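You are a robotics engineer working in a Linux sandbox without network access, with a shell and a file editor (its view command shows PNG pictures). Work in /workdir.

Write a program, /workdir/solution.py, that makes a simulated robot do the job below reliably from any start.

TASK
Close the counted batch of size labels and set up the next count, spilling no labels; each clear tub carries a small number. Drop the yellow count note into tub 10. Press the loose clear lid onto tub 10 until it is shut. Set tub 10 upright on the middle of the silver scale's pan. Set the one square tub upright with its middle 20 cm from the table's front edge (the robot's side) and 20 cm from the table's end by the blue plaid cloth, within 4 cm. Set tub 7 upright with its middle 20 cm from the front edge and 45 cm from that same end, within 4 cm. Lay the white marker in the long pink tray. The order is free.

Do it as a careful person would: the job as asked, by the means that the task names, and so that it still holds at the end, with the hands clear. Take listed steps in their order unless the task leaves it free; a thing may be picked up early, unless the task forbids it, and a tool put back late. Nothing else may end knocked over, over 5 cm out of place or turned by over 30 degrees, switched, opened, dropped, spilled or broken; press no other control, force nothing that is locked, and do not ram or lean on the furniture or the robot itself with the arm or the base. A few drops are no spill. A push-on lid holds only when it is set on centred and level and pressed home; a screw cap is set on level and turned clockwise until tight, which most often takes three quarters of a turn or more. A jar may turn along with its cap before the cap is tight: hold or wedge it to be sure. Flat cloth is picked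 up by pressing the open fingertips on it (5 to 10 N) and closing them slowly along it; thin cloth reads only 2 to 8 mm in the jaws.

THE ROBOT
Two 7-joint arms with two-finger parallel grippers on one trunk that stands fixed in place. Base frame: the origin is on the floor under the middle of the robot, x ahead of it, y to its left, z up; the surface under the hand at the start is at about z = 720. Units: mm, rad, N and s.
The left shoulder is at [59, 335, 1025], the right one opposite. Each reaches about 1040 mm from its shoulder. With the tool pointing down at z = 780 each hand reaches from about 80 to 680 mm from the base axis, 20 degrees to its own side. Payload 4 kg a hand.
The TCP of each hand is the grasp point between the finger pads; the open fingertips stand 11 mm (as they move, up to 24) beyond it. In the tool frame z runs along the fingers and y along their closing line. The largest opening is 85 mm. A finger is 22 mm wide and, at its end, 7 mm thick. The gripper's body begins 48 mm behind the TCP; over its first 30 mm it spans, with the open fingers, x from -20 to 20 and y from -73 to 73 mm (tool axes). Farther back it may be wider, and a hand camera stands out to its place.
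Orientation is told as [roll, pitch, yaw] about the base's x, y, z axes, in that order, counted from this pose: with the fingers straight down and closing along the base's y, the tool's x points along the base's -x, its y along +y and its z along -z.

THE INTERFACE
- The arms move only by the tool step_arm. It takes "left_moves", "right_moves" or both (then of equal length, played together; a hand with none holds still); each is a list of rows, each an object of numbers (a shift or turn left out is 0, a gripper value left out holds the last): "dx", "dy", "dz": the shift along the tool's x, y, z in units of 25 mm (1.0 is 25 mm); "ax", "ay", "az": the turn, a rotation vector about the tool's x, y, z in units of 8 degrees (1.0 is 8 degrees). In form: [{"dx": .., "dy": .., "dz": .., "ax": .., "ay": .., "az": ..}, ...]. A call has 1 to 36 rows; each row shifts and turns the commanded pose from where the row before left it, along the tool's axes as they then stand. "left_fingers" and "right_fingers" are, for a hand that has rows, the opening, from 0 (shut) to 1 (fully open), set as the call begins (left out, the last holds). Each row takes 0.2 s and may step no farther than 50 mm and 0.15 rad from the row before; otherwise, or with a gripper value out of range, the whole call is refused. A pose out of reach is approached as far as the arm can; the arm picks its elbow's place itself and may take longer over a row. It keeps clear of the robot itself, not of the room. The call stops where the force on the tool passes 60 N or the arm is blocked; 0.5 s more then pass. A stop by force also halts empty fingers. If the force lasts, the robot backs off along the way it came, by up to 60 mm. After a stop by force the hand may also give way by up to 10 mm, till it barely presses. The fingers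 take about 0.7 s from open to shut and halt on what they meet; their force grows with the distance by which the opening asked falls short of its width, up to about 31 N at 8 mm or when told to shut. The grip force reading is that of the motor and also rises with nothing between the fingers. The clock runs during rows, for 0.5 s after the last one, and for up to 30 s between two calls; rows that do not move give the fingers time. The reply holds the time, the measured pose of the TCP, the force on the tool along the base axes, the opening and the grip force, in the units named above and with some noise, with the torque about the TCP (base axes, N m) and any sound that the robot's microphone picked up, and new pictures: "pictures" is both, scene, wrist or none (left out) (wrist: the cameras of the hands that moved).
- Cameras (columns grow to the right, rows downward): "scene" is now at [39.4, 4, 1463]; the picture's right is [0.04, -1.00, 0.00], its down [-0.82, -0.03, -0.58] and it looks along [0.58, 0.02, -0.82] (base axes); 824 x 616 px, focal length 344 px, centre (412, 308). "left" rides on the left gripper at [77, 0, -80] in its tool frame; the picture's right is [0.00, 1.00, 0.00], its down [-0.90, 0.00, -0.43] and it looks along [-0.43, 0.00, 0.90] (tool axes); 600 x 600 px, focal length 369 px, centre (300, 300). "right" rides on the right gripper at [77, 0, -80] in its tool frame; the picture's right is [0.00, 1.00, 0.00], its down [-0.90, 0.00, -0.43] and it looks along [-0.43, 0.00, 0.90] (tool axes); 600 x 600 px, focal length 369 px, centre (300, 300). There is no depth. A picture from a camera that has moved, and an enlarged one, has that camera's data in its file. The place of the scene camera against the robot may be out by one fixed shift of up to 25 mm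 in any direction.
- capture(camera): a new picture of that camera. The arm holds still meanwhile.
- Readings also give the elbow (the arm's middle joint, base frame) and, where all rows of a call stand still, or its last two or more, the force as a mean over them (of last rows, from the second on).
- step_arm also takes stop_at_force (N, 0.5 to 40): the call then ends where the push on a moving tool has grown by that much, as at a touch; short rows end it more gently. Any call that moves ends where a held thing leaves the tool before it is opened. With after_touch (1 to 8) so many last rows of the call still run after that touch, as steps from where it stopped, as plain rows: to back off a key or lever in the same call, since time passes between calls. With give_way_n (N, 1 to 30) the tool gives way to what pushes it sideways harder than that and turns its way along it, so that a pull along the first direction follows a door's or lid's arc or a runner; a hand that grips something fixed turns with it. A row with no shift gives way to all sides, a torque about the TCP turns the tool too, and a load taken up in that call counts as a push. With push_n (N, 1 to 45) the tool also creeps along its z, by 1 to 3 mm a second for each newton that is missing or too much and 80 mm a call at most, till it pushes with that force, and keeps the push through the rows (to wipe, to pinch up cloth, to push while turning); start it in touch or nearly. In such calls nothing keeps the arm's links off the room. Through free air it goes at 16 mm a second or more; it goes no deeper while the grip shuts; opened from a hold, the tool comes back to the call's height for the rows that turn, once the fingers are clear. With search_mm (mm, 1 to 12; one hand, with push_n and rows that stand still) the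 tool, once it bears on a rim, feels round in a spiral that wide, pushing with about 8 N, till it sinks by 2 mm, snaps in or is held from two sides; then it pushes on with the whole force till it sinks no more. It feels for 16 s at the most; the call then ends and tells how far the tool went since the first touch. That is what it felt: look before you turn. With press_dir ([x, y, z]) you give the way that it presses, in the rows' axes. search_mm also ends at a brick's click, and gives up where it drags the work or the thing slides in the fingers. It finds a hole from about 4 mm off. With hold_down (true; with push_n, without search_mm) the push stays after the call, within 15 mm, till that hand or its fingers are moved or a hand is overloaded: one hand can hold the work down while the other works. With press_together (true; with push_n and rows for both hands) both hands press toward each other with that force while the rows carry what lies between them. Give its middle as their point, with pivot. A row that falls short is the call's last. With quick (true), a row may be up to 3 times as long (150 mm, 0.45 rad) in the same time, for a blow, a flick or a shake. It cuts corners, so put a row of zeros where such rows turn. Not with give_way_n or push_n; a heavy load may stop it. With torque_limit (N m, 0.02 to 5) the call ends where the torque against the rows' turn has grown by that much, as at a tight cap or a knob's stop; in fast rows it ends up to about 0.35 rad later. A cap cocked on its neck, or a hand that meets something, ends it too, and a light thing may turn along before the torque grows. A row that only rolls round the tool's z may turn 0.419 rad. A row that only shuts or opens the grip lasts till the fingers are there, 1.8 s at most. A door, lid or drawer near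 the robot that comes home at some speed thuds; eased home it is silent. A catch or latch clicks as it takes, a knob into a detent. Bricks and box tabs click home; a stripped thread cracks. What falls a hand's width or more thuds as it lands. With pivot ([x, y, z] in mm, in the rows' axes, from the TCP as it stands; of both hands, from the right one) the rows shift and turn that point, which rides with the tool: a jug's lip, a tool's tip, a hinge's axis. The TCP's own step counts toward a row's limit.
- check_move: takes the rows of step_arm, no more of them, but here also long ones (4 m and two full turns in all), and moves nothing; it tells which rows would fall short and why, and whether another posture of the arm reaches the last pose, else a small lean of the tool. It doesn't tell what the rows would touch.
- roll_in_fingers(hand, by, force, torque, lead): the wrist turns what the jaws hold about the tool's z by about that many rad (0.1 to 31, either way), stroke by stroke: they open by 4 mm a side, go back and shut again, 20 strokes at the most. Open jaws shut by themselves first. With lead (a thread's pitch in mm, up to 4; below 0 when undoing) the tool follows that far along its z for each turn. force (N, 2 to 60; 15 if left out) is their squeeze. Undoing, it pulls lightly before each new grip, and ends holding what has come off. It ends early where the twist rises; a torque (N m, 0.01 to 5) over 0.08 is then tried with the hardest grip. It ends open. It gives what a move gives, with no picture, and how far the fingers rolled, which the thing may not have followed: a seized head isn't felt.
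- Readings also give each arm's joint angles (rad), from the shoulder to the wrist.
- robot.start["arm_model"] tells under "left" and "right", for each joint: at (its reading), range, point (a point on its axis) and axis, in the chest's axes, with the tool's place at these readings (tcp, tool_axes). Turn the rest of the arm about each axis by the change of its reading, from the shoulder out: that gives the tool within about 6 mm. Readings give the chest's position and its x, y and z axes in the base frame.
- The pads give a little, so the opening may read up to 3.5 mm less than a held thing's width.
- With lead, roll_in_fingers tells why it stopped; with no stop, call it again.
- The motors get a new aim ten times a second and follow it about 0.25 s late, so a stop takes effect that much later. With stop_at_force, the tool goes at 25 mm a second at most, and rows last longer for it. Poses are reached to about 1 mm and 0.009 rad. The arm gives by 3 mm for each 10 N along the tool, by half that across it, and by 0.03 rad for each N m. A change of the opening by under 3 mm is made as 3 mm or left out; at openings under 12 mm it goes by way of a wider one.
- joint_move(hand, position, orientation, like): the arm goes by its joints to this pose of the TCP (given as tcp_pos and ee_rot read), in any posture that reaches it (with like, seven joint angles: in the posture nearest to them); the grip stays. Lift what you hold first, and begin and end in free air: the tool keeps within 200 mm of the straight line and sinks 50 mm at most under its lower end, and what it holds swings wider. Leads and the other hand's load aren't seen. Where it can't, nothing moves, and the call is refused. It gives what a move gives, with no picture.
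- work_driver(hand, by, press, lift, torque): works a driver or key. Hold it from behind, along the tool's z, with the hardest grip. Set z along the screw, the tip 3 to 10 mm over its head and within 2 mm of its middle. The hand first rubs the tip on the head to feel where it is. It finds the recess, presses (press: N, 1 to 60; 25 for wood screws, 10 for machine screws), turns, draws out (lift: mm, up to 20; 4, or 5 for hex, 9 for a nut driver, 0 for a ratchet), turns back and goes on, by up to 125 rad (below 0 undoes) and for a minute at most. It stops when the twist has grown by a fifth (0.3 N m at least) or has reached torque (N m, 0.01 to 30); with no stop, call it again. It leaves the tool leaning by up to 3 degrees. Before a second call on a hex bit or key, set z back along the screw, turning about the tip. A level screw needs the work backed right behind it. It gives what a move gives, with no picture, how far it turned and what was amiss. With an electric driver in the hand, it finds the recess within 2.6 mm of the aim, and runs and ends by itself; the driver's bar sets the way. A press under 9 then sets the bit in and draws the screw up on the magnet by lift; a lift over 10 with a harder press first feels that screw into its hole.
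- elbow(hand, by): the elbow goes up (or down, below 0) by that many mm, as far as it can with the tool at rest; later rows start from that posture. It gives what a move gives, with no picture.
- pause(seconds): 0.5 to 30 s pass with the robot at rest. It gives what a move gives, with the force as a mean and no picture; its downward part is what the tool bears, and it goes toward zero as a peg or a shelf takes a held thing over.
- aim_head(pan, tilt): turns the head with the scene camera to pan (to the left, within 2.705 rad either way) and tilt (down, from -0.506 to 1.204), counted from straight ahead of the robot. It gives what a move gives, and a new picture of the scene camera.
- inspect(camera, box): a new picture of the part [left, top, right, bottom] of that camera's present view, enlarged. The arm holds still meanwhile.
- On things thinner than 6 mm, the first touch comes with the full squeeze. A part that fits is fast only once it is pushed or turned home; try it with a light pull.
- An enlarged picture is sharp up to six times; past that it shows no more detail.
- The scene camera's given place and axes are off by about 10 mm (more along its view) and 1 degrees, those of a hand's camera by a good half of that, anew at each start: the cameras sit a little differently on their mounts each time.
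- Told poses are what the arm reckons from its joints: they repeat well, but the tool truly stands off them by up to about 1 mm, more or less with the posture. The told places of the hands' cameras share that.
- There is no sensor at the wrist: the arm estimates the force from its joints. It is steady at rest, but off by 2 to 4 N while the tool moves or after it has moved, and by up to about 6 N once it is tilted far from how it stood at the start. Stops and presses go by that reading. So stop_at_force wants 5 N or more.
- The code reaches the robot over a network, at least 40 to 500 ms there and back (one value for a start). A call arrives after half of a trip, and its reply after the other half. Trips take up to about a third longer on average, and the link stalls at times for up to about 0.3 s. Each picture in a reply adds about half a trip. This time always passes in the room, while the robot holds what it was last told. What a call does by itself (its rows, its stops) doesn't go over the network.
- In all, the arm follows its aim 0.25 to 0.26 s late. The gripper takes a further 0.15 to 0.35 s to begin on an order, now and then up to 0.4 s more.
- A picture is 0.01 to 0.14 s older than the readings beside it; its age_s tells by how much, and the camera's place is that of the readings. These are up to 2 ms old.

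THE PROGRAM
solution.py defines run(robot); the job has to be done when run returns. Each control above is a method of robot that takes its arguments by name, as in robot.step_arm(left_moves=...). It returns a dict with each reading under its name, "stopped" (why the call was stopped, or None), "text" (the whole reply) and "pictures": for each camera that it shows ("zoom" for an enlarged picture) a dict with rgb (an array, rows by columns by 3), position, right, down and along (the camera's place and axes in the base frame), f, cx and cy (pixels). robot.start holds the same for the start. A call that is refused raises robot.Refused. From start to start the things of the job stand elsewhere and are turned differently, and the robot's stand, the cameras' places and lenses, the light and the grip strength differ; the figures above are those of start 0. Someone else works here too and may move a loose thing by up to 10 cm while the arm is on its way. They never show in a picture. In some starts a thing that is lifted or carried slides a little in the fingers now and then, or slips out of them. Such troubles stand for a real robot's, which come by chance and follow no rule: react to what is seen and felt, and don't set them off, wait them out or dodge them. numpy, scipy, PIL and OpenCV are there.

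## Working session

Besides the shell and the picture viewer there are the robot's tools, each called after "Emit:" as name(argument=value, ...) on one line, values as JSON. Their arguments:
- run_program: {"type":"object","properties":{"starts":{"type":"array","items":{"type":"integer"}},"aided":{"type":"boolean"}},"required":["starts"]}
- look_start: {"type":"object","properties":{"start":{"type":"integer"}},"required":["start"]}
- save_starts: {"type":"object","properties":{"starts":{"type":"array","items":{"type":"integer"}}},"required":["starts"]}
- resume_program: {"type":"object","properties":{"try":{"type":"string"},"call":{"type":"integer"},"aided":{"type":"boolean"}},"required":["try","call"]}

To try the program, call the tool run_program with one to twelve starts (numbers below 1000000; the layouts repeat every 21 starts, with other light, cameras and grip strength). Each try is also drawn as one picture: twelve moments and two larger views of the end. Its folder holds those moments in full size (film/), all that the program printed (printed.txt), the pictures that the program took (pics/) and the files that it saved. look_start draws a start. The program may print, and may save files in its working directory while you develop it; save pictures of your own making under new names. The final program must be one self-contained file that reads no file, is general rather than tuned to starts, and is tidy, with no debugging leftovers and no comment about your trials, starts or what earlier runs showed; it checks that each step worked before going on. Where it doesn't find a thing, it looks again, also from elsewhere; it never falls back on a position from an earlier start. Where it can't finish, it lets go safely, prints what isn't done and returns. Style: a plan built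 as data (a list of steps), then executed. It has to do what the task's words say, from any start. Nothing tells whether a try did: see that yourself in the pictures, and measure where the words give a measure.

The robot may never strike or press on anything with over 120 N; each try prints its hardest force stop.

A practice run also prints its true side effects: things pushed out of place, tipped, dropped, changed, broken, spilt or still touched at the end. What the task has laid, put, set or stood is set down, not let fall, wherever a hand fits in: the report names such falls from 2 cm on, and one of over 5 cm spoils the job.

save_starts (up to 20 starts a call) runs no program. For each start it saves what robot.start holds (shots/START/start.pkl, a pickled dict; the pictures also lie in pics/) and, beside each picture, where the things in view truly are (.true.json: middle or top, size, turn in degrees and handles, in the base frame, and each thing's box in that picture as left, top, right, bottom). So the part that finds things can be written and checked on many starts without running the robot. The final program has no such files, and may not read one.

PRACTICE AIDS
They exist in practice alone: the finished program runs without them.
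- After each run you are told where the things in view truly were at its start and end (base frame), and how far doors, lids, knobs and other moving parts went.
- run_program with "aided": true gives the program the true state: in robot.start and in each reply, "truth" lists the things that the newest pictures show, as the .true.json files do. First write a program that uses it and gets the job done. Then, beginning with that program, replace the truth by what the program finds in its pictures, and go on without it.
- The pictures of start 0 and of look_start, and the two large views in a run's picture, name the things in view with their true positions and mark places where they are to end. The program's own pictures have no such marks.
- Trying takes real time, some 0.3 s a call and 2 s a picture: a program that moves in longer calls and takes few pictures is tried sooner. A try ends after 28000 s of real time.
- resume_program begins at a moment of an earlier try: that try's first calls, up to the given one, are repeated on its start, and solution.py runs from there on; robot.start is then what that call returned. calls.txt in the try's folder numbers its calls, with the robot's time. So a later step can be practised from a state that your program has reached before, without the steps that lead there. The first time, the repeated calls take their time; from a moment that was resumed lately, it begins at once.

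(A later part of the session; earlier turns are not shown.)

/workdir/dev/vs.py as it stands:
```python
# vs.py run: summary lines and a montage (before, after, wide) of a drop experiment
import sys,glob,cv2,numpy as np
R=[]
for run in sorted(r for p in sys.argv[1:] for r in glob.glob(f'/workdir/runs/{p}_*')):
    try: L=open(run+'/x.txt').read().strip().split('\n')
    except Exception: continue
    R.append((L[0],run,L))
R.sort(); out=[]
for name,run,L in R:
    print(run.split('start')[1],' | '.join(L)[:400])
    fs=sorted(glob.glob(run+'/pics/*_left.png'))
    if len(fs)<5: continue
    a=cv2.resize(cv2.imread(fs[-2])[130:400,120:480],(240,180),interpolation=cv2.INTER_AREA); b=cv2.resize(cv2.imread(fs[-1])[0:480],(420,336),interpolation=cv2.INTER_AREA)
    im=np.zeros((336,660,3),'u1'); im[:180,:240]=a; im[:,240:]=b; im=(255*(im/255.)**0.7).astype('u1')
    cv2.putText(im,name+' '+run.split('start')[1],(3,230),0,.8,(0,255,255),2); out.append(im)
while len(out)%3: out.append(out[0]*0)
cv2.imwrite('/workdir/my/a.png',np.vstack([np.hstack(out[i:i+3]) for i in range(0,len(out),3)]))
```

```bash
cd /workdir && python3 dev/vs.py 113
```

```text
1 E1 | true -28,2,31 18,2,38 pred -29,0,29 17,0,37 | low (0,0,0°) -1/48 -3/4 -3/5 -1/49 | open (0,0,0°) 4/47 -6/4 -6/4 2/47 | touch (0,0,0°) 15/35 -19/8 -16/4 18/33 | touch (0,0,0°) 12/33 -25/9 -21/4 15/29
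13 E1 | true -23,1,33 22,0,32 pred -23,0,31 23,0,31 | low (0,0,0°) 1/48 2/4 1/4 1/47 | open (0,0,0°) 2/48 3/4 0/4 -1/48 | touch (0,0,0°) 2/48 3/4 0/4 0/48 | touch (0,-1,0°) 2/48 3/4 0/4 0/48
16 E1 | true -22,2,35 24,0,36 pred -23,0,34 23,0,35 | low (0,0,0°) 0/49 0/5 1/6 1/50 | open (0,0,0°) -4/48 -4/4 0/4 0/48 | touch (-1,1,0°) -5/48 -3/4 2/4 0/48 | touch (-1,1,0°) -5/48 -3/4 2/4 0/48
18 E1 | true -27,2,31 19,0,38 pred -27,0,31 19,0,38 | low (0,0,0°) 0/51 -2/7 0/6 1/50 | open (0,0,0°) -5/48 -5/4 1/4 0/48 | touch (0,0,0°) -5/48 -5/4 1/4 0/48 | touch (0,-2,0°) -5/48 -5/4 1/4 1/48
20 E1 | true -23,2,35 24,1,36 pred -23,0,33 23,0,34 | low (0,0,0°) -2/48 -2/4 -1/5 -1/49 | open (0,0,0°) -2/48 -1/4 -3/4 -3/48 | touch (0,0,0°) -2/48 -1/4 -3/4 -4/48 | touch (0,0,0°) -2/48 -1/4 -3/4 -4/48
7 E1 | true -24,1,32 22,1,34 pred -24,0,31 22,0,32 | low (0,0,0°) 1/49 2/5 1/5 0/49 | open (0,0,0°) -3/48 3/4 3/4 0/48 | touch (0,0,0°) -4/48 2/4 4/4 2/48 | touch (1,-1,0°) -4/48 1/4 4/4 2/48
12 E2 | true -23,1,33 23,0,33 pred -23,0,33 23,0,32 | low (0,0,0°) -1/51 -1/7 0/7 0/51 | open (0,0,0°) 0/48 -1/4 -1/4 1/48 | touch (0,0,0°) 1/48 -2/4 -1/4 1/48 | touch (0,-1,0°) 2/48 -1/4 -1/4 3/48
19 E2 | true -28,7,31 18,5,38 pred -27,0,31 18,0,37 | low (0,0,0°) 3/51 8/8 6/7 1/51 | open (0,0,0°) 2/48 8/4 3/4 -4/48 | touch (0,0,0°) -10/31 26/7 15/4 -22/28 | touch (-1,0,0°) -5/26 31/5 18/7 -19/28
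2 E2 | true -23,1,35 23,1,36 pred -23,0,34 23,0,34 | low (0,0,0°) 0/53 -1/9 -1/8 0/52 | open (0,0,0°) -2/48 -2/4 0/4 -1/48 | touch (0,1,0°) -2/48 -2/4 0/4 -1/48 | touch (0,1,0°) -2/48 -1/4 0/4 -1/48
3 E2 | true -21,1,36 25,0,36 pred -22,0,34 24,0,33 | low (0,0,0°) 0/52 1/8 1/8 -1/52 | open (0,0,0°) -5/48 -1/4 3/4 0/48 | touch (0,1,0°) -4/48 -2/4 3/4 1/48 | touch (0,1,0°) -5/48 -2/4 3/4 0/48
6 E2 | true -23,4,34 23,3,34 pred -24,0,32 22,0,32 | low (0,0,0°) -1/52 -5/8 -3/8 0/52 | open (0,0,0°) -4/48 -5/4 -9/4 -8/48 | touch (1,6,0°) 26/34 -9/14 -26/5 10/24 | touch (-1,6,0°) 24/25 -9/16 -35/5 -1/13
9 E2 | true -21,3,32 25,1,32 pred -23,0,30 23,0,32 | low (0,0,0°) 0/52 -4/8 -2/10 0/54 | open (0,0,0°) -4/48 -3/4 -3/4 -5/48 | touch (0,1,0°) -4/48 -3/4 -3/4 -4/48 | touch (0,1,0°) -4/48 -3/4 -3/4 -4/48
```

View /workdir/my/a.png

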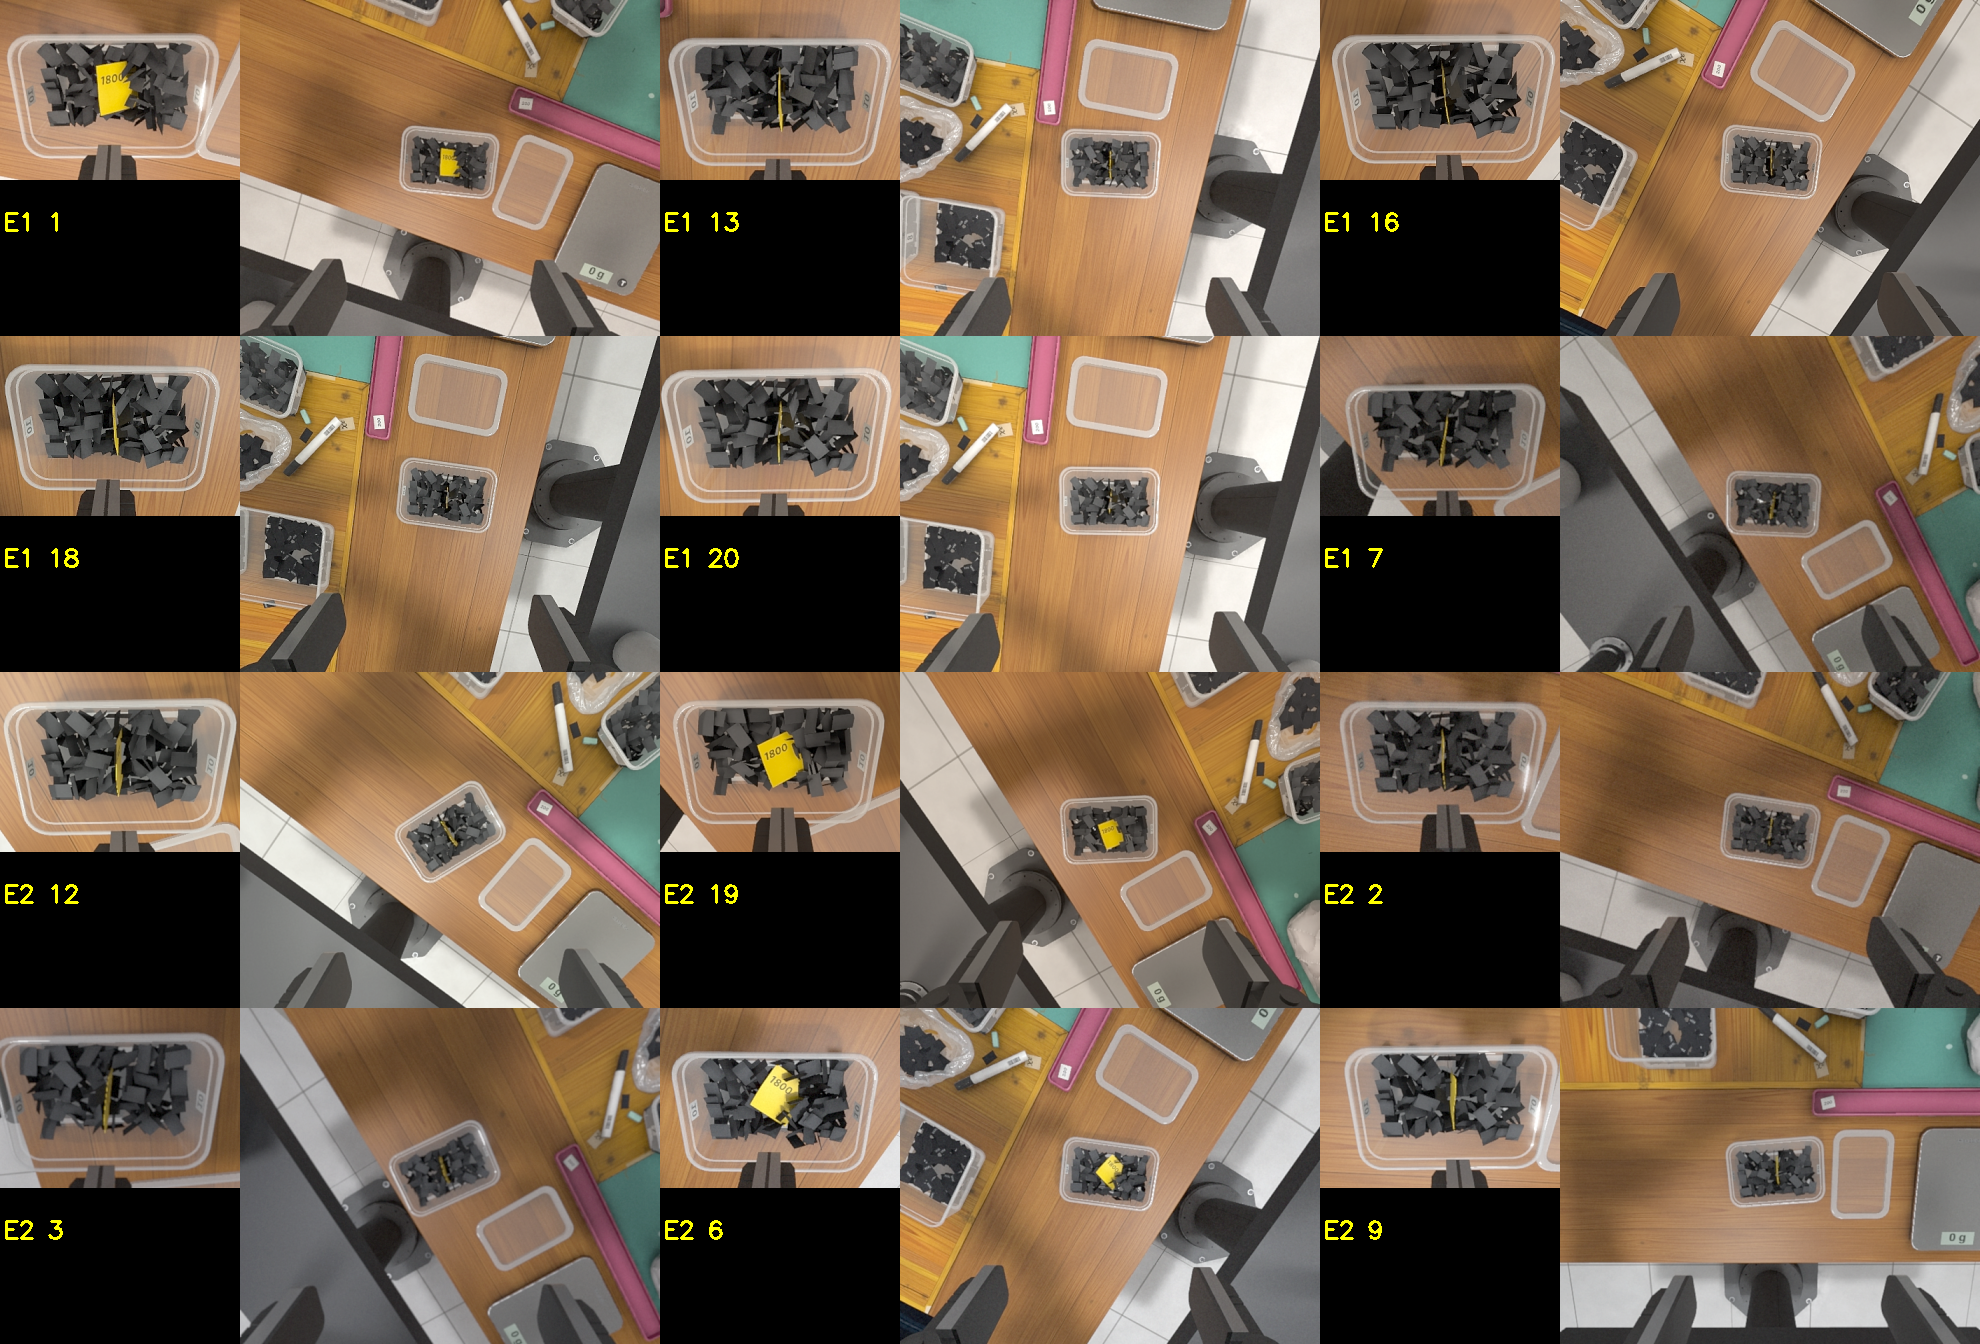

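```bash
cd /workdir && cat dev/build.sh && wc -l dev/p*.py && cat /tmp/v.py && cat dev/ed.py
```

```text
#!/bin/sh
# build.sh [extra files...]: parts + extras -> solution.py
cd /workdir; cat dev/p[0-9]_*.py "$@" > solution.py; python3 -m pyflakes solution.py 2>/dev/null | head; python3 -c "import ast;ast.parse(open('solution.py').read())"; wc -l solution.py
  202 dev/p1_motion.py
  433 dev/p2_vision.py
  197 dev/p3_hand.py
  262 dev/p4_world.py
  545 dev/p5_job.py
   26 dev/plan7.py
    9 dev/pm.py
 1674 total
def predicted(w):
    c=w.carried[1].inverse().apply(grid(np.array([-23.,23]),np.array([-23.,23])).reshape(-1,3))-TIP*Z
    c=np.c_[c[:,0],0*c[:,0],np.sign(c[:,2])*np.hypot(c[:,1],c[:,2])]
    c=c[np.argsort(-c[:,2])][:2]; return c[np.argsort(c[:,0])]
def upright(w,h,tub,fz,levelled,stride,opening=10):
    c=h.pose.inverse().apply(truth_of(w,'count note')['own_corners'])-TIP*Z
    c=c[np.argsort(-c[:,2])][:2]; c=c[np.argsort(c[:,0])]; p=predicted(w)
    out('true',fmt(c),'pred',fmt(p))
    skew=math.degrees(math.atan2(p[1,2]-p[0,2],p[1,0]-p[0,0]))*levelled
    W=[]
    for flip in (90,-90):
        ax=down(flip)@turn(Y,skew); q=p@ax.T; foot=np.r_[q.mean(0)[:2],q[:,2].min()]
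        drop=tub@tips_at((fz-56.5)*Z-foot,ax)
        W.append([h.pose,tub@tips_at(76*Z,down(flip)),drop.shifted(65*Z),drop])
    W.sort(key=lambda w:w[0].gap(w[1])[1]); way=max(W,key=lambda w:min(h.arm.margin(w),0.25)); end=tub
    h.move(*way[1:3],stride=25)
    h.move(way[3].shifted((32-fz)*Z),stride=10,stop_at_force=8); h.move(way[3],stride=stride)
    out('low',rel(w,end)); h.taken_at=None; h.step([{}],opening); h.step([{}]); out('open',rel(w,end))
    h.move(h.pose.shifted(30*Z),stride=8)
    R=down(h.pose.facing)
    for s in (1,-1):
        t=see(w)[0]
        if t is None: break
        g=tips_at(t.apply([0,s*51,0]),R); h.move(g.shifted(14*Z),stride=15); h.grip(0)
        h.follow([g.shifted(-4*Z)],2.5,stop_at_force=5); w.link('pause',seconds=3); h.move(g.shifted(14*Z),stride=5); w.link('pause',seconds=2)
        out('touch',rel(w,end))
    h.move(way[1],stride=25); rel(w,end)
    h.travel(h.vantage(end.p,430),OPEN); w.link('capture',camera='left')
VARIANTS=[('E1',upright,(6,1,1.5)),('E2',upright,(9,1,1.5))]
p1,p2,p3,p4,p5=[f'/workdir/dev/{x}.py' for x in ('p1_motion','p2_vision','p3_hand','p4_world','p5_job')]
def sub(f,a,b,n=1):
    s=open(f).read(); assert s.count(a)>=1,(f,a); open(f,'w').write(s.replace(a,b) if n==0 else s.replace(a,b,n))
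def block(f,start,end,new):
    s=open(f).read(); a=s.index(start); b=s.index(end,a+1); open(f,'w').write(s[:a]+new+s[b:])
```

```bash
cd /workdir && cat dev/p5_job.py
```

```text
# ---------------------------------------------------------------- taking and setting down

HOVER = 110.0
SLIDE = 22.0                # a thing may slide or sag this far down in the fingers
LID_WELL = 3.3              # the lid's sunken middle lies this far under its outline
HEAP = 34.0                 # labels that leave the rim free lie less high over the table


@dataclass
class Grip:
    hold: Pose              # the tool in the thing's frame
    opening: float          # with which the jaws come up to the thing
    widths: tuple           # what they read once they have it
    cost: float
    feel: bool = False      # the fingertips first feel for the surface under them


def crowding(view, tub, rim):
    """The cost of what shows by a point of the rim: labels inside it, and things outside."""
    along = np.arange(-16.0, 17)
    inside = view.sample(vivid, (tub @ rim).apply(grid(np.arange(-15.0, -6), along, -7)))
    outside = view.sample(grey, (tub @ rim).apply(grid(np.arange(5.0, 24), along, -7)))
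    labels = patch([view], vivid, tub, (-35, 35), (-25, 25))
    shares = np.mean(inside < labels + 0.45), np.mean(outside > 0.68)
    return np.clip(np.subtract(shares, 0.1), 0, 0.4) @ (20, 15)


def place_on_wall(shape, pose, view, side):
    """The cost and the point of one wall's rim that is best: free, near the middle, in front."""
    deep, wide = np.array([shape.length, shape.width])[[side % 2, 1 - side % 2]] / 2
    rims = [level((0, 0, 0), 90 * side) @ level((deep, part * (wide - shape.corner - 14), 0), 0)
            for part in (-1, -0.5, 0, 0.5, 1)]
    return min(((crowding(view, pose, rim) + norm(rim.p) / 10 + (pose.R @ rim.p)[0] / 30, rim.p)
                for rim in rims), key=lambda place: place[0])


def wall_grips(shape, pose, view):
    """An open tub is pinched by a wall, at a place where the view shows room for the fingers.

    The fingertips stay over the labels, and the outer one meets the wall first."""
    places = [place_on_wall(shape, pose, view, side) for side in range(4)]
    for side, flip, lean in product(range(4), (90, -90), (0, -12, 12, -25, 25)):
        out, (cost, point) = heading(90 * side), places[side]
        axes = turn(np.cross(Z, out), 11) @ turn(out, lean) @ down(90 * side + flip)
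        depth = min(19.5, shape.height - HEAP - 11 * abs(axes[2, 0]))
        hold = tips_at(point - 5 * out + depth * axes[:, 2], axes)
        yield Grip(hold, 20, (3, 11), cost + abs(lean) / 15)


def rim_grips(shape, pose, view):
    """The lid, and the tub under it, are pinched by the lid's raised rim, best a long side."""
    for side, flip in product(range(4), (90, -90)):
        half = (shape.length, shape.width)[side % 2] / 2 - 5
        hold = tips_at(half * heading(90 * side) - LID_WELL * Z, down(90 * side + flip))
        yield Grip(hold, 26, (8, 15), half / 3, feel=True)


def barrel_grips(shape, pose, view):
    """The marker is taken across its barrel, with the fingertips just clear of the table."""
    for flip, roll, lean in product((0, 180), (0, -8, 8, -15, 15), (0, -12, 12, -22, 22, -32, 32)):
        axes = turn(X, roll) @ turn(Y, lean) @ down(flip)
        lowest = abs(axes[2, :2]) @ (11, 19)
        tips = 8 * X + axes[:, 2] * (shape.height - lowest) / -axes[2, 2]
        yield Grip(tips_at(tips, axes), 24, (9.5, 17), abs(roll) / 7 + (lean / 18) ** 2, feel=True)


GRIPS = {TUB_7: wall_grips, SQUARE_TUB: wall_grips, LID: rim_grips, SHUT_TUB: rim_grips,
         MARKER: barrel_grips}


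@dataclass
class Carry:
    hand: Hand
    grip: Grip
    way: list               # the thing's poses from over its place to over the goal
    goal: Pose


def ways_over(world, shape, goal):
    """Ways for the thing, each as low as what stands in between allows, with their costs.

    It is best drawn toward the table's front first, out from among its neighbours."""
    start, underside = world.where[shape], shape.underside()
    front = -world.table.R[:, 0]
    pull = min(150.0, (goal.p - start.p) @ front)
    lowest = max(start.p[2] + 18, goal.p[2] + 10)
    for cost, via in [(2, [])] + [(0, [start.shifted(pull * front)])] * int(pull > 30):
        for z in np.arange(lowest, lowest + 100, 4):
            way = [level(at_height(pose.p, z), pose.yaw) for pose in (start, *via, goal)]
            swept = np.array([pose.apply(underside) for pose in spaced(way, 12, 8)])
            if world.room(swept - (SLIDE - 8) * Z, [shape]) > 8:
                yield cost + (z - lowest) / 8 + abs(wrap(goal.yaw - start.yaw)) / 90, way
                break


def plan_carry(world, shape, goals):
    """The easiest hand, grip, way and goal, such that the arm reaches and the hand hits nothing.

    A grip that has been tried twice gives way to others."""
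    start = world.where[shape]
    ways = [(cost + rank / 3, way, goal) for rank, goal in enumerate(goals)
            for cost, way in ways_over(world, shape, goal)]
    options = []
    grips = GRIPS[shape](shape, start, world.last_view)
    for hand, (number, grip) in product(world.hands, enumerate(grips)):
        approach = [(start @ grip.hold).backed(HOVER), start @ grip.hold]
        room = world.hand_room(approach, grip.opening, [shape, *world.under(shape, start)])
        if room > 1 and hand.reaches(approach):
            choice = shape, hand, number
            drawbacks = max(0.0, 12 - room) / 3 + 4 * max(0, world.grips_tried.count(choice) - 1)
            for cost, way, goal in ways:
                stretch = sum(norm((pose @ grip.hold).p - hand.shoulder) for pose in (start, goal))
                twist = abs(wrap(approach[1].facing - hand.rest.facing))
                cost += grip.cost + stretch / 400 + twist / 300 + drawbacks
                options.append((cost, choice, Carry(hand, grip, way, goal)))
    options.sort(key=lambda option: option[0])
    for least_room, (_, choice, plan) in product((8, 1), options):
        route = [pose @ plan.grip.hold for pose in (start, *plan.way, plan.goal)]
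        route = [route[0].backed(HOVER), *route, route[-1].backed(60)]
        apart_from = [shape, *world.under(shape, plan.goal)]
        if (world.hand_room(route[2:], plan.grip.opening, apart_from) > least_room
                and plan.hand.reaches(route)):
            world.grips_tried.append(choice)
            return plan
    raise Blocked(f"no hand can bring {shape.name} to its place")


def fetch(world, shape, plan):
    """Takes the thing and carries it along the way; gives the tool's pose in the thing's frame."""
    hand, grip = world.use(plan.hand), plan.grip
    hand.travel((world.where[shape] @ grip.hold).backed(HOVER), grip.opening)
    pose = world.confirm(shape, hand)
    grasp = pose @ grip.hold
    hand.move(grasp.backed(35))
    if grip.feel:
        hand.feel(grasp)
        hand.move(hand.pose.shifted(0.7 * Z))
    else:
        hand.move(grasp, stride=10, stop_at_force=8)
    hold = pose.inverse() @ hand.pose
    hand.step([{}], grip.widths[1])
    if not grip.widths[0] < hand.grip(0) < grip.widths[1]:
        raise Trouble(f"the jaws read {hand.opening:.1f} mm on {shape.name}")
    hand.taken_at, world.carried = hand.pose, (shape, hold)
    hand.move(level(at_height(pose.p, plan.way[0].p[2]), pose.yaw) @ hold, stride=8)
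    hand.move(*(pose @ hold for pose in plan.way[1:]), stride=20)
    if not grip.widths[0] < hand.opening < grip.widths[1]:
        hand.taken_at = None
        raise Trouble(f"{shape.name} is no longer in the jaws")
    return hold


def release(world, pose, opening):
    """Opens the fingers; the thing is expected in this pose."""
    hand, (shape, _) = world.working, world.carried
    hand.taken_at = world.carried = None
    world.note_place(shape, pose)
    hand.grip(opening)


def see_to_rest(world, shape):
    """Leaves tub 10, or the lid on it, only once it stands still and clear of the fingers.

    As the labels give way under the note, the light tub may slide whenever it has been touched.
    The fingers stay in its way to stop it, then ease off from it to see whether it stays."""
    hand, pose = world.working, world.where[shape]
    clear = pose.inverse() @ hand.pose
    for _ in range(6):
        views, at_rest = hand.wait_for_rest()
        seen, share = match_around(shape, views, pose, in_sight=0.35)
        if share > 0.4 and max(np.divide(seen.gap(pose), (2.5, 2))) > 1:
            pose = world.note_place(shape, seen)
            now = pose.inverse() @ hand.pose
            turned = now.toward(clear, 10 / max(now.gap(clear)[1], 10))
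            hand.move(pose @ Pose(now.p + np.clip(clear.p - now.p, -8, 8), turned.R), stride=3)
        elif at_rest:
            break
    hand.move(hand.pose.shifted(40 * Z), stride=10)
    return pose


def release_rim(world, pose):
    """Lets go of the lid's rim, with one fingertip kept just over the floor of its well."""
    hand, (shape, _) = world.working, world.carried
    release(world, pose, 24)
    hand.lower(hand.pose.shifted(-4 * Z), early=4)
    hand.ease_off()
    see_to_rest(world, shape)


def transfer(world, shape, goals, onto=None):
    """Brings a thing, just seen, to the easiest of these poses that is free."""
    goals = [goal for goal in goals if set(world.under(shape, goal)) <= {onto}]
    if not goals:
        raise Blocked(f"the place for {shape.name} is taken")
    plan = plan_carry(world, shape, goals)
    landing = plan.goal @ fetch(world, shape, plan)
    if plan.hand.lower(landing.shifted(Z), early=4) > SLIDE:
        raise Trouble(f"{shape.name} met something on its way down")
    if shape is SHUT_TUB:
        release_rim(world, plan.goal)
    else:
        release(world, plan.goal, 19 if shape is MARKER else plan.grip.opening)
        plan.hand.move(plan.hand.pose.backed(30), stride=10)


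def stands_at(pose, point, mm):
    return norm((pose.p - point)[:2]) < mm and abs(pose.p[2] - point[2]) < 6 and pose.tilt < 4


# ---------------------------------------------------------------- the note

NOTE_INSET = 6.0            # the note's middle lies this far inside the table's end to be pinched


def note_pinch(world, hand, table, point):
    """The way in to pinch the note where it overhangs the table's end; None if out of reach."""
    out = world.side * table.R[:, 1]
    for skew in (0, 8, 16):
        axes = turn(Z, skew * world.side) @ turn(np.cross(Z, out), 62) @ down(table.yaw + 180)
        beyond = 3 + skew / 5 - (point - table.p) @ out
        pinch = tips_at(at_height(point + beyond * out, TABLE_Z + 2), axes)
        route = [pinch.backed(40).shifted(70 * Z), pinch.backed(40), pinch]
        if hand.reaches(route):
            return route
    return None


def slide_note(world, hand):
    """Slides the note under shut fingertips until it overhangs the table's end."""
    note, table = world.where[NOTE], world.table
    yaws = sorted(range(45, 240, 15), key=lambda yaw: abs(yaw - 180))
    for spin, from_front, yaw in product((0, 90, -90, 180), (100, 140, 180, 220, 60), yaws):
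        goal = level(world.on_table(from_front, NOTE_INSET, NOTE.height),
                     note.yaw + wrap(table.yaw - note.yaw, 90) + spin)
        axes = down(table.yaw + yaw * world.side)
        end = tips_at(world.on_table(from_front, NOTE_INSET + 8), axes)
        route = [(note @ goal.inverse() @ end).backed(HOVER), note @ goal.inverse() @ end, end]
        if (world.hand_room(route, 0) > 5 and hand.reaches(route)
                and note_pinch(world, hand, table, goal.p)):
            break
    else:
        raise Blocked("the note has no free way to the table's end")
    hand.travel(route[0], 0)
    start = world.confirm(NOTE, hand) @ goal.inverse() @ end
    hand.move(start.backed(15))
    hand.feel(start)
    world.where[NOTE] = goal
    hand.follow([Pose(at_height(end.p, hand.pose.p[2]), end.R)], 15, push_n=4)
    hand.follow([hand.pose.backed(30)], 10)


def take_note(world, hand):
    for _ in range(3):
        note = world.locate(NOTE, hand)
        table = fit(world.corner, [world.last_view], world.table)
        inset = world.side * (table.p - note.p) @ table.R[:, 1]
        route = note_pinch(world, hand, table, note.p)
        if inset < NOTE_INSET + 4 and abs(wrap(note.yaw - table.yaw, 90)) < 15 and route:
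            break
        slide_note(world, hand)
    else:
        raise Trouble("the note does not slide to the table's end")
    hand.travel(route[0].shifted(60 * Z), 30)
    hand.move(*route[:2])
    hand.move(route[2], stride=10, stop_at_force=8)
    width = hand.grip(0)
    if not 0.5 < width < 5:
        raise Trouble(f"the jaws read {width:.1f} mm on the note")
    inward = -world.side * table.R[:, 1]
    hand.taken_at = route[2].shifted(100 * inward + 15 * Z)
    world.carried = (NOTE, note.inverse() @ hand.pose)
    hand.move(route[2].shifted(15 * Z), stride=10)
    hand.move(route[2].shifted(100 * inward + 60 * Z), stride=20)
    hand.move(Pose(note.p + 130 * (inward + Z), down(table.yaw + 180)), stride=25)


def way_to_drop(hand, tub):
    """From where the hand is to over the tub, aslant down to near the labels, and upright there.

    Let go like that, the note falls flat onto the labels instead of cutting in between them."""
    ways = []
    for end, flip in product((tub, tub @ HALF_TURN), (90, -90)):
        drop = end @ tips_at((8, 0, -8.5), turn(Y, 39) @ down(flip))
        inside = end @ tips_at(-15 * Z, down(flip) @ turn(Y, 22))
        over = end @ tips_at(76 * Z, down(flip))
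        ways.append([hand.pose, over, drop.shifted(55 * Z), drop, inside])
    ways.sort(key=lambda way: way[0].gap(way[1])[1])
    return max(ways, key=lambda way: min(hand.arm.margin(way), 0.25))


def drop_note(world):
    hand = world.hands[int(world.side < 0)]
    tub = world.locate(TUB_10, hand)
    take_note(world, hand)
    hand.move(way_to_drop(hand, tub)[1], stride=25)
    if not world.is_still_there(TUB_10, hand):
        world.locate(TUB_10, hand)
    tub = world.where[TUB_10]
    _, *approach, drop, inside = way_to_drop(hand, tub)
    hand.move(*approach, stride=25)
    hand.move(drop, stride=10, stop_at_force=8)
    if hand.opening < 0.5:
        hand.taken_at = None
        raise Trouble("the note is no longer in the jaws")
    release(world, standing(NOTE, tub), 18)
    hand.move(inside, stride=10)
    see_to_rest(world, TUB_10)


def note_is_in_tub(world):
    """The note left the fingers over tub 10, and shows in there or else nowhere beside it."""
    tub, note = world.where.get(TUB_10), world.where.get(NOTE)
    if not world.note_dropped and tub and note and TUB_10.distance(tub, note.p) < 0:
        tub = world.locate(TUB_10)
        floor = tub.apply(grid(np.arange(-70, 70), np.arange(-45, 45), -35))
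        if np.sum(world.last_view.sample(yellow, floor) > NOTE_YELLOW) < 60:
            for note in world.candidates(NOTE, world.survey()):
                if TUB_10.distance(tub, note.p) > 0 and world.examine(NOTE, note, None, False):
                    world.where[NOTE] = note
                    return False
        world.note_dropped = True
        del world.where[NOTE]
    return world.note_dropped


# ---------------------------------------------------------------- the lid

def lid_seats(tub):
    seat = level(at_height(tub.p, TABLE_Z + LID_ON_TUB), tub.yaw)
    return [seat, seat @ HALF_TURN]


def lid_has_snapped(world):
    return "snap" in world.link.heard


def sight_seat(world, hand, hold, seat):
    """From a look that shows both the held lid and the tub's rim: the lid's seat, and its hold.

    The lid is held up and aside, so that its own rim does not cover the tub's."""
    by_long_side = abs(hold.p[1]) > abs(hold.p[0])
    aside = (23 if by_long_side else -35) * hold.R[:, 0] + 22 * heading(bearing(hold.p))
    for height in (45, 50, 55):
        hand.move(seat @ hold.shifted(aside + height * Z), stride=15)
        views = [hand.look()]
        lid = fit(LID, views, hand.pose @ hold.inverse())
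        tub, share = match_around(TUB_10, views, world.where[TUB_10], in_sight=0.45)
        if support(LID, views, lid)[0] < 0.6:
            raise Trouble("the lid has shifted in the fingers")
        if share > 0.6:
            world.where[TUB_10] = tub
            expected, seat = seat, min(lid_seats(tub), key=lambda pose: pose.gap(lid)[1])
            if max(np.divide(seat.gap(expected), (8, 5))) < 1:
                return seat, lid.inverse() @ hand.pose
    raise Trouble("tub 10 does not show under the lid where it was")


def set_lid_on(world):
    plan = plan_carry(world, LID, lid_seats(world.where[TUB_10]))
    hand = plan.hand
    seat, hold = sight_seat(world, hand, fetch(world, LID, plan), plan.goal)
    landing = seat @ hold
    hand.move(landing.shifted(25 * Z), landing.shifted(10 * Z), stride=10)
    hand.settle(landing.shifted(10 * Z))
    hand.lower(landing.shifted(Z), early=3)
    world.lid_is_on = True
    release_rim(world, seat)


def upright_over(hand, point):
    """A pose within reach that has the fingertips straight down at the point."""
    poses = [tips_at(point, down(hand.pose.facing + yaw)) for yaw in (0, 45, -45, 90, -90, 180)]
    return max(poses, key=lambda pose: hand.reaches([pose]))


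def press_lid(world):
    """Presses the middle of the lid till it is heard to snap."""
    lid = world.where[LID]
    hand = world.use(world.hand_for(lid.p))
    press = upright_over(hand, lid.p - LID_WELL * Z)
    hand.travel(press.backed(HOVER), 0)
    world.confirm(LID, hand)
    hand.move(press.backed(15))
    hand.feel(press)
    for force in (15, 30, 38):
        hand.step([{}] * 5, push_n=force)
        if lid_has_snapped(world):
            break
    hand.step([{}] * 5, push_n=6)
    hand.ease_off()
    lid = see_to_rest(world, LID)
    if not lid_has_snapped(world):
        world.lid_is_on = False
        world.note_place(TUB_10, standing(TUB_10, lid))
        raise Trouble("the lid did not snap")
    world.where[SHUT_TUB] = standing(SHUT_TUB, lid)
    del world.where[LID], world.where[TUB_10]


def find_lid(world):
    """A lid that was lost on its way may lean on tub 10; the tub is then drawn from under it."""
    try:
        return world.locate(LID)
    except Blocked:
        if LID not in world.known_at or norm(world.where[LID].p - world.where[TUB_10].p) > 160:
            raise
    tub, hand = world.locate(TUB_10), world.working
    away = heading(bearing(tub.p - world.known_at[LID]))
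    reach = min((55, 28) / (abs(away @ tub.R[:, :2]) + 1e-9))
    inside = upright_over(hand, tub.p + reach * away - 15 * Z)
    hand.travel(inside.backed(HOVER), 0)
    hand.move(inside.backed(50))
    hand.move(inside, inside.shifted(95 * away), stride=10, stop_at_force=8)
    world.note_place(TUB_10, tub.shifted(80 * away))
    hand.rise()
    return world.locate(LID)


def shut_tub(world):
    lid = find_lid(world)
    if not (world.lid_is_on or lid_has_snapped(world)):
        if lid.p[2] < TABLE_Z + 30:
            world.locate(TUB_10)
        set_lid_on(world)
        lid = world.locate(LID)
    if abs(lid.p[2] - TABLE_Z - LID_ON_TUB) > 6 or lid.tilt > 4:
        world.lid_is_on = False
        raise Trouble("the lid does not lie level on the tub's rim")
    press_lid(world)


def tub_is_shut(world):
    return SHUT_TUB in world.where


# ---------------------------------------------------------------- the other steps

def pan_middle(world):
    return world.where[SCALE].apply([-18, 0, SHUT_TUB.height])


def weigh_tub(world):
    goals = [level(pan_middle(world), world.where[SCALE].yaw + yaw) for yaw in (0, 180, 90, 270)]
    transfer(world, SHUT_TUB, goals, SCALE)


def tub_is_on_scale(world):
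    world.locate(SCALE)
    return stands_at(world.locate(SHUT_TUB), pan_middle(world), 10)


def set_tub(world, shape, from_front, from_end):
    point = world.on_table(from_front, from_end, shape.height)
    transfer(world, shape, [level(point, world.where[shape].yaw + yaw) for yaw in (0, 30, -30)])


def tub_is_set(world, shape, from_front, from_end):
    return stands_at(world.locate(shape), world.on_table(from_front, from_end, shape.height), 18)


def lay_marker(world):
    tray = world.where[TRAY]
    places = [level((along, 0, MARKER_IN_TRAY - TRAY.height), yaw)
              for along in (0, 40, -40, 80, -80) for yaw in (0, 180)]
    goals = [tray @ place @ level((-MARKER.beyond[0] / 2, 0, 0), 0) for place in places]
    transfer(world, MARKER, goals, TRAY)


def marker_is_in_tray(world):
    tray = world.locate(TRAY)
    marker = tray.inverse() @ world.locate(MARKER)
    return bool(np.all(abs(marker.apply([[-52, 0, 0], [77, 0, 0]])[:, :2]) < (205, 13)))


# ---------------------------------------------------------------- the plan

@dataclass
class Step:
    words: str
    act: object
    check: object           # looks, and tells whether the step's aim holds
    arguments: tuple = ()
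    needs: object = None    # the act of a step that has to be done before


PLAN = [
    Step("lay the marker in the tray", lay_marker, marker_is_in_tray),
    Step("drop the note into tub 10", drop_note, note_is_in_tub),
    Step("press the lid onto tub 10", shut_tub, tub_is_shut, needs=drop_note),
    Step("set tub 10 on the scale", weigh_tub, tub_is_on_scale, needs=shut_tub),
    Step("set the square tub in its place", set_tub, tub_is_set, (SQUARE_TUB, 200, 200)),
    Step("set tub 7 in its place", set_tub, tub_is_set, (TUB_7, 200, 450)),
]
TRIES = 4                   # at one step, before the next is taken up
ROUNDS = 3                  # through the plan; the last one finds nothing left to do


def recover(world, words, trouble):
    print(f"{words}: {trouble}")
    try:
        world.let_go()
    except world.troubles as further:
        print(f"{words}: {further}")


def perform(world, step):
    """Looks whether the step's aim holds and acts till it does; tells whether it holds."""
    for tries_left in range(TRIES, -1, -1):
        try:
            if step.check(world, *step.arguments):
                return True
            if tries_left:
                world.acts += 1
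                step.act(world, *step.arguments)
        except world.troubles as trouble:
            recover(world, step.words, trouble)
            if isinstance(trouble, Blocked):
                break
    return False


def work_through(world):
    """Goes through the plan until a round needs no act; gives the steps that are not done."""
    for _ in range(ROUNDS):
        undone, acts_before = [], world.acts
        for step in PLAN:
            if step.needs in [other.act for other in undone] or not perform(world, step):
                undone.append(step)
        if world.acts == acts_before:
            break
    return undone


def run(robot):
    world = World(robot)
    stock = Step("look over the table", World.take_stock, World.has_stock)
    undone = work_through(world) if perform(world, stock) else PLAN
    perform(world, Step("take the hands away", World.park, World.is_parked))
    for step in undone:
        print(f"Not done: {step.words}.")
    if not undone:
        print("All steps are done.")
```

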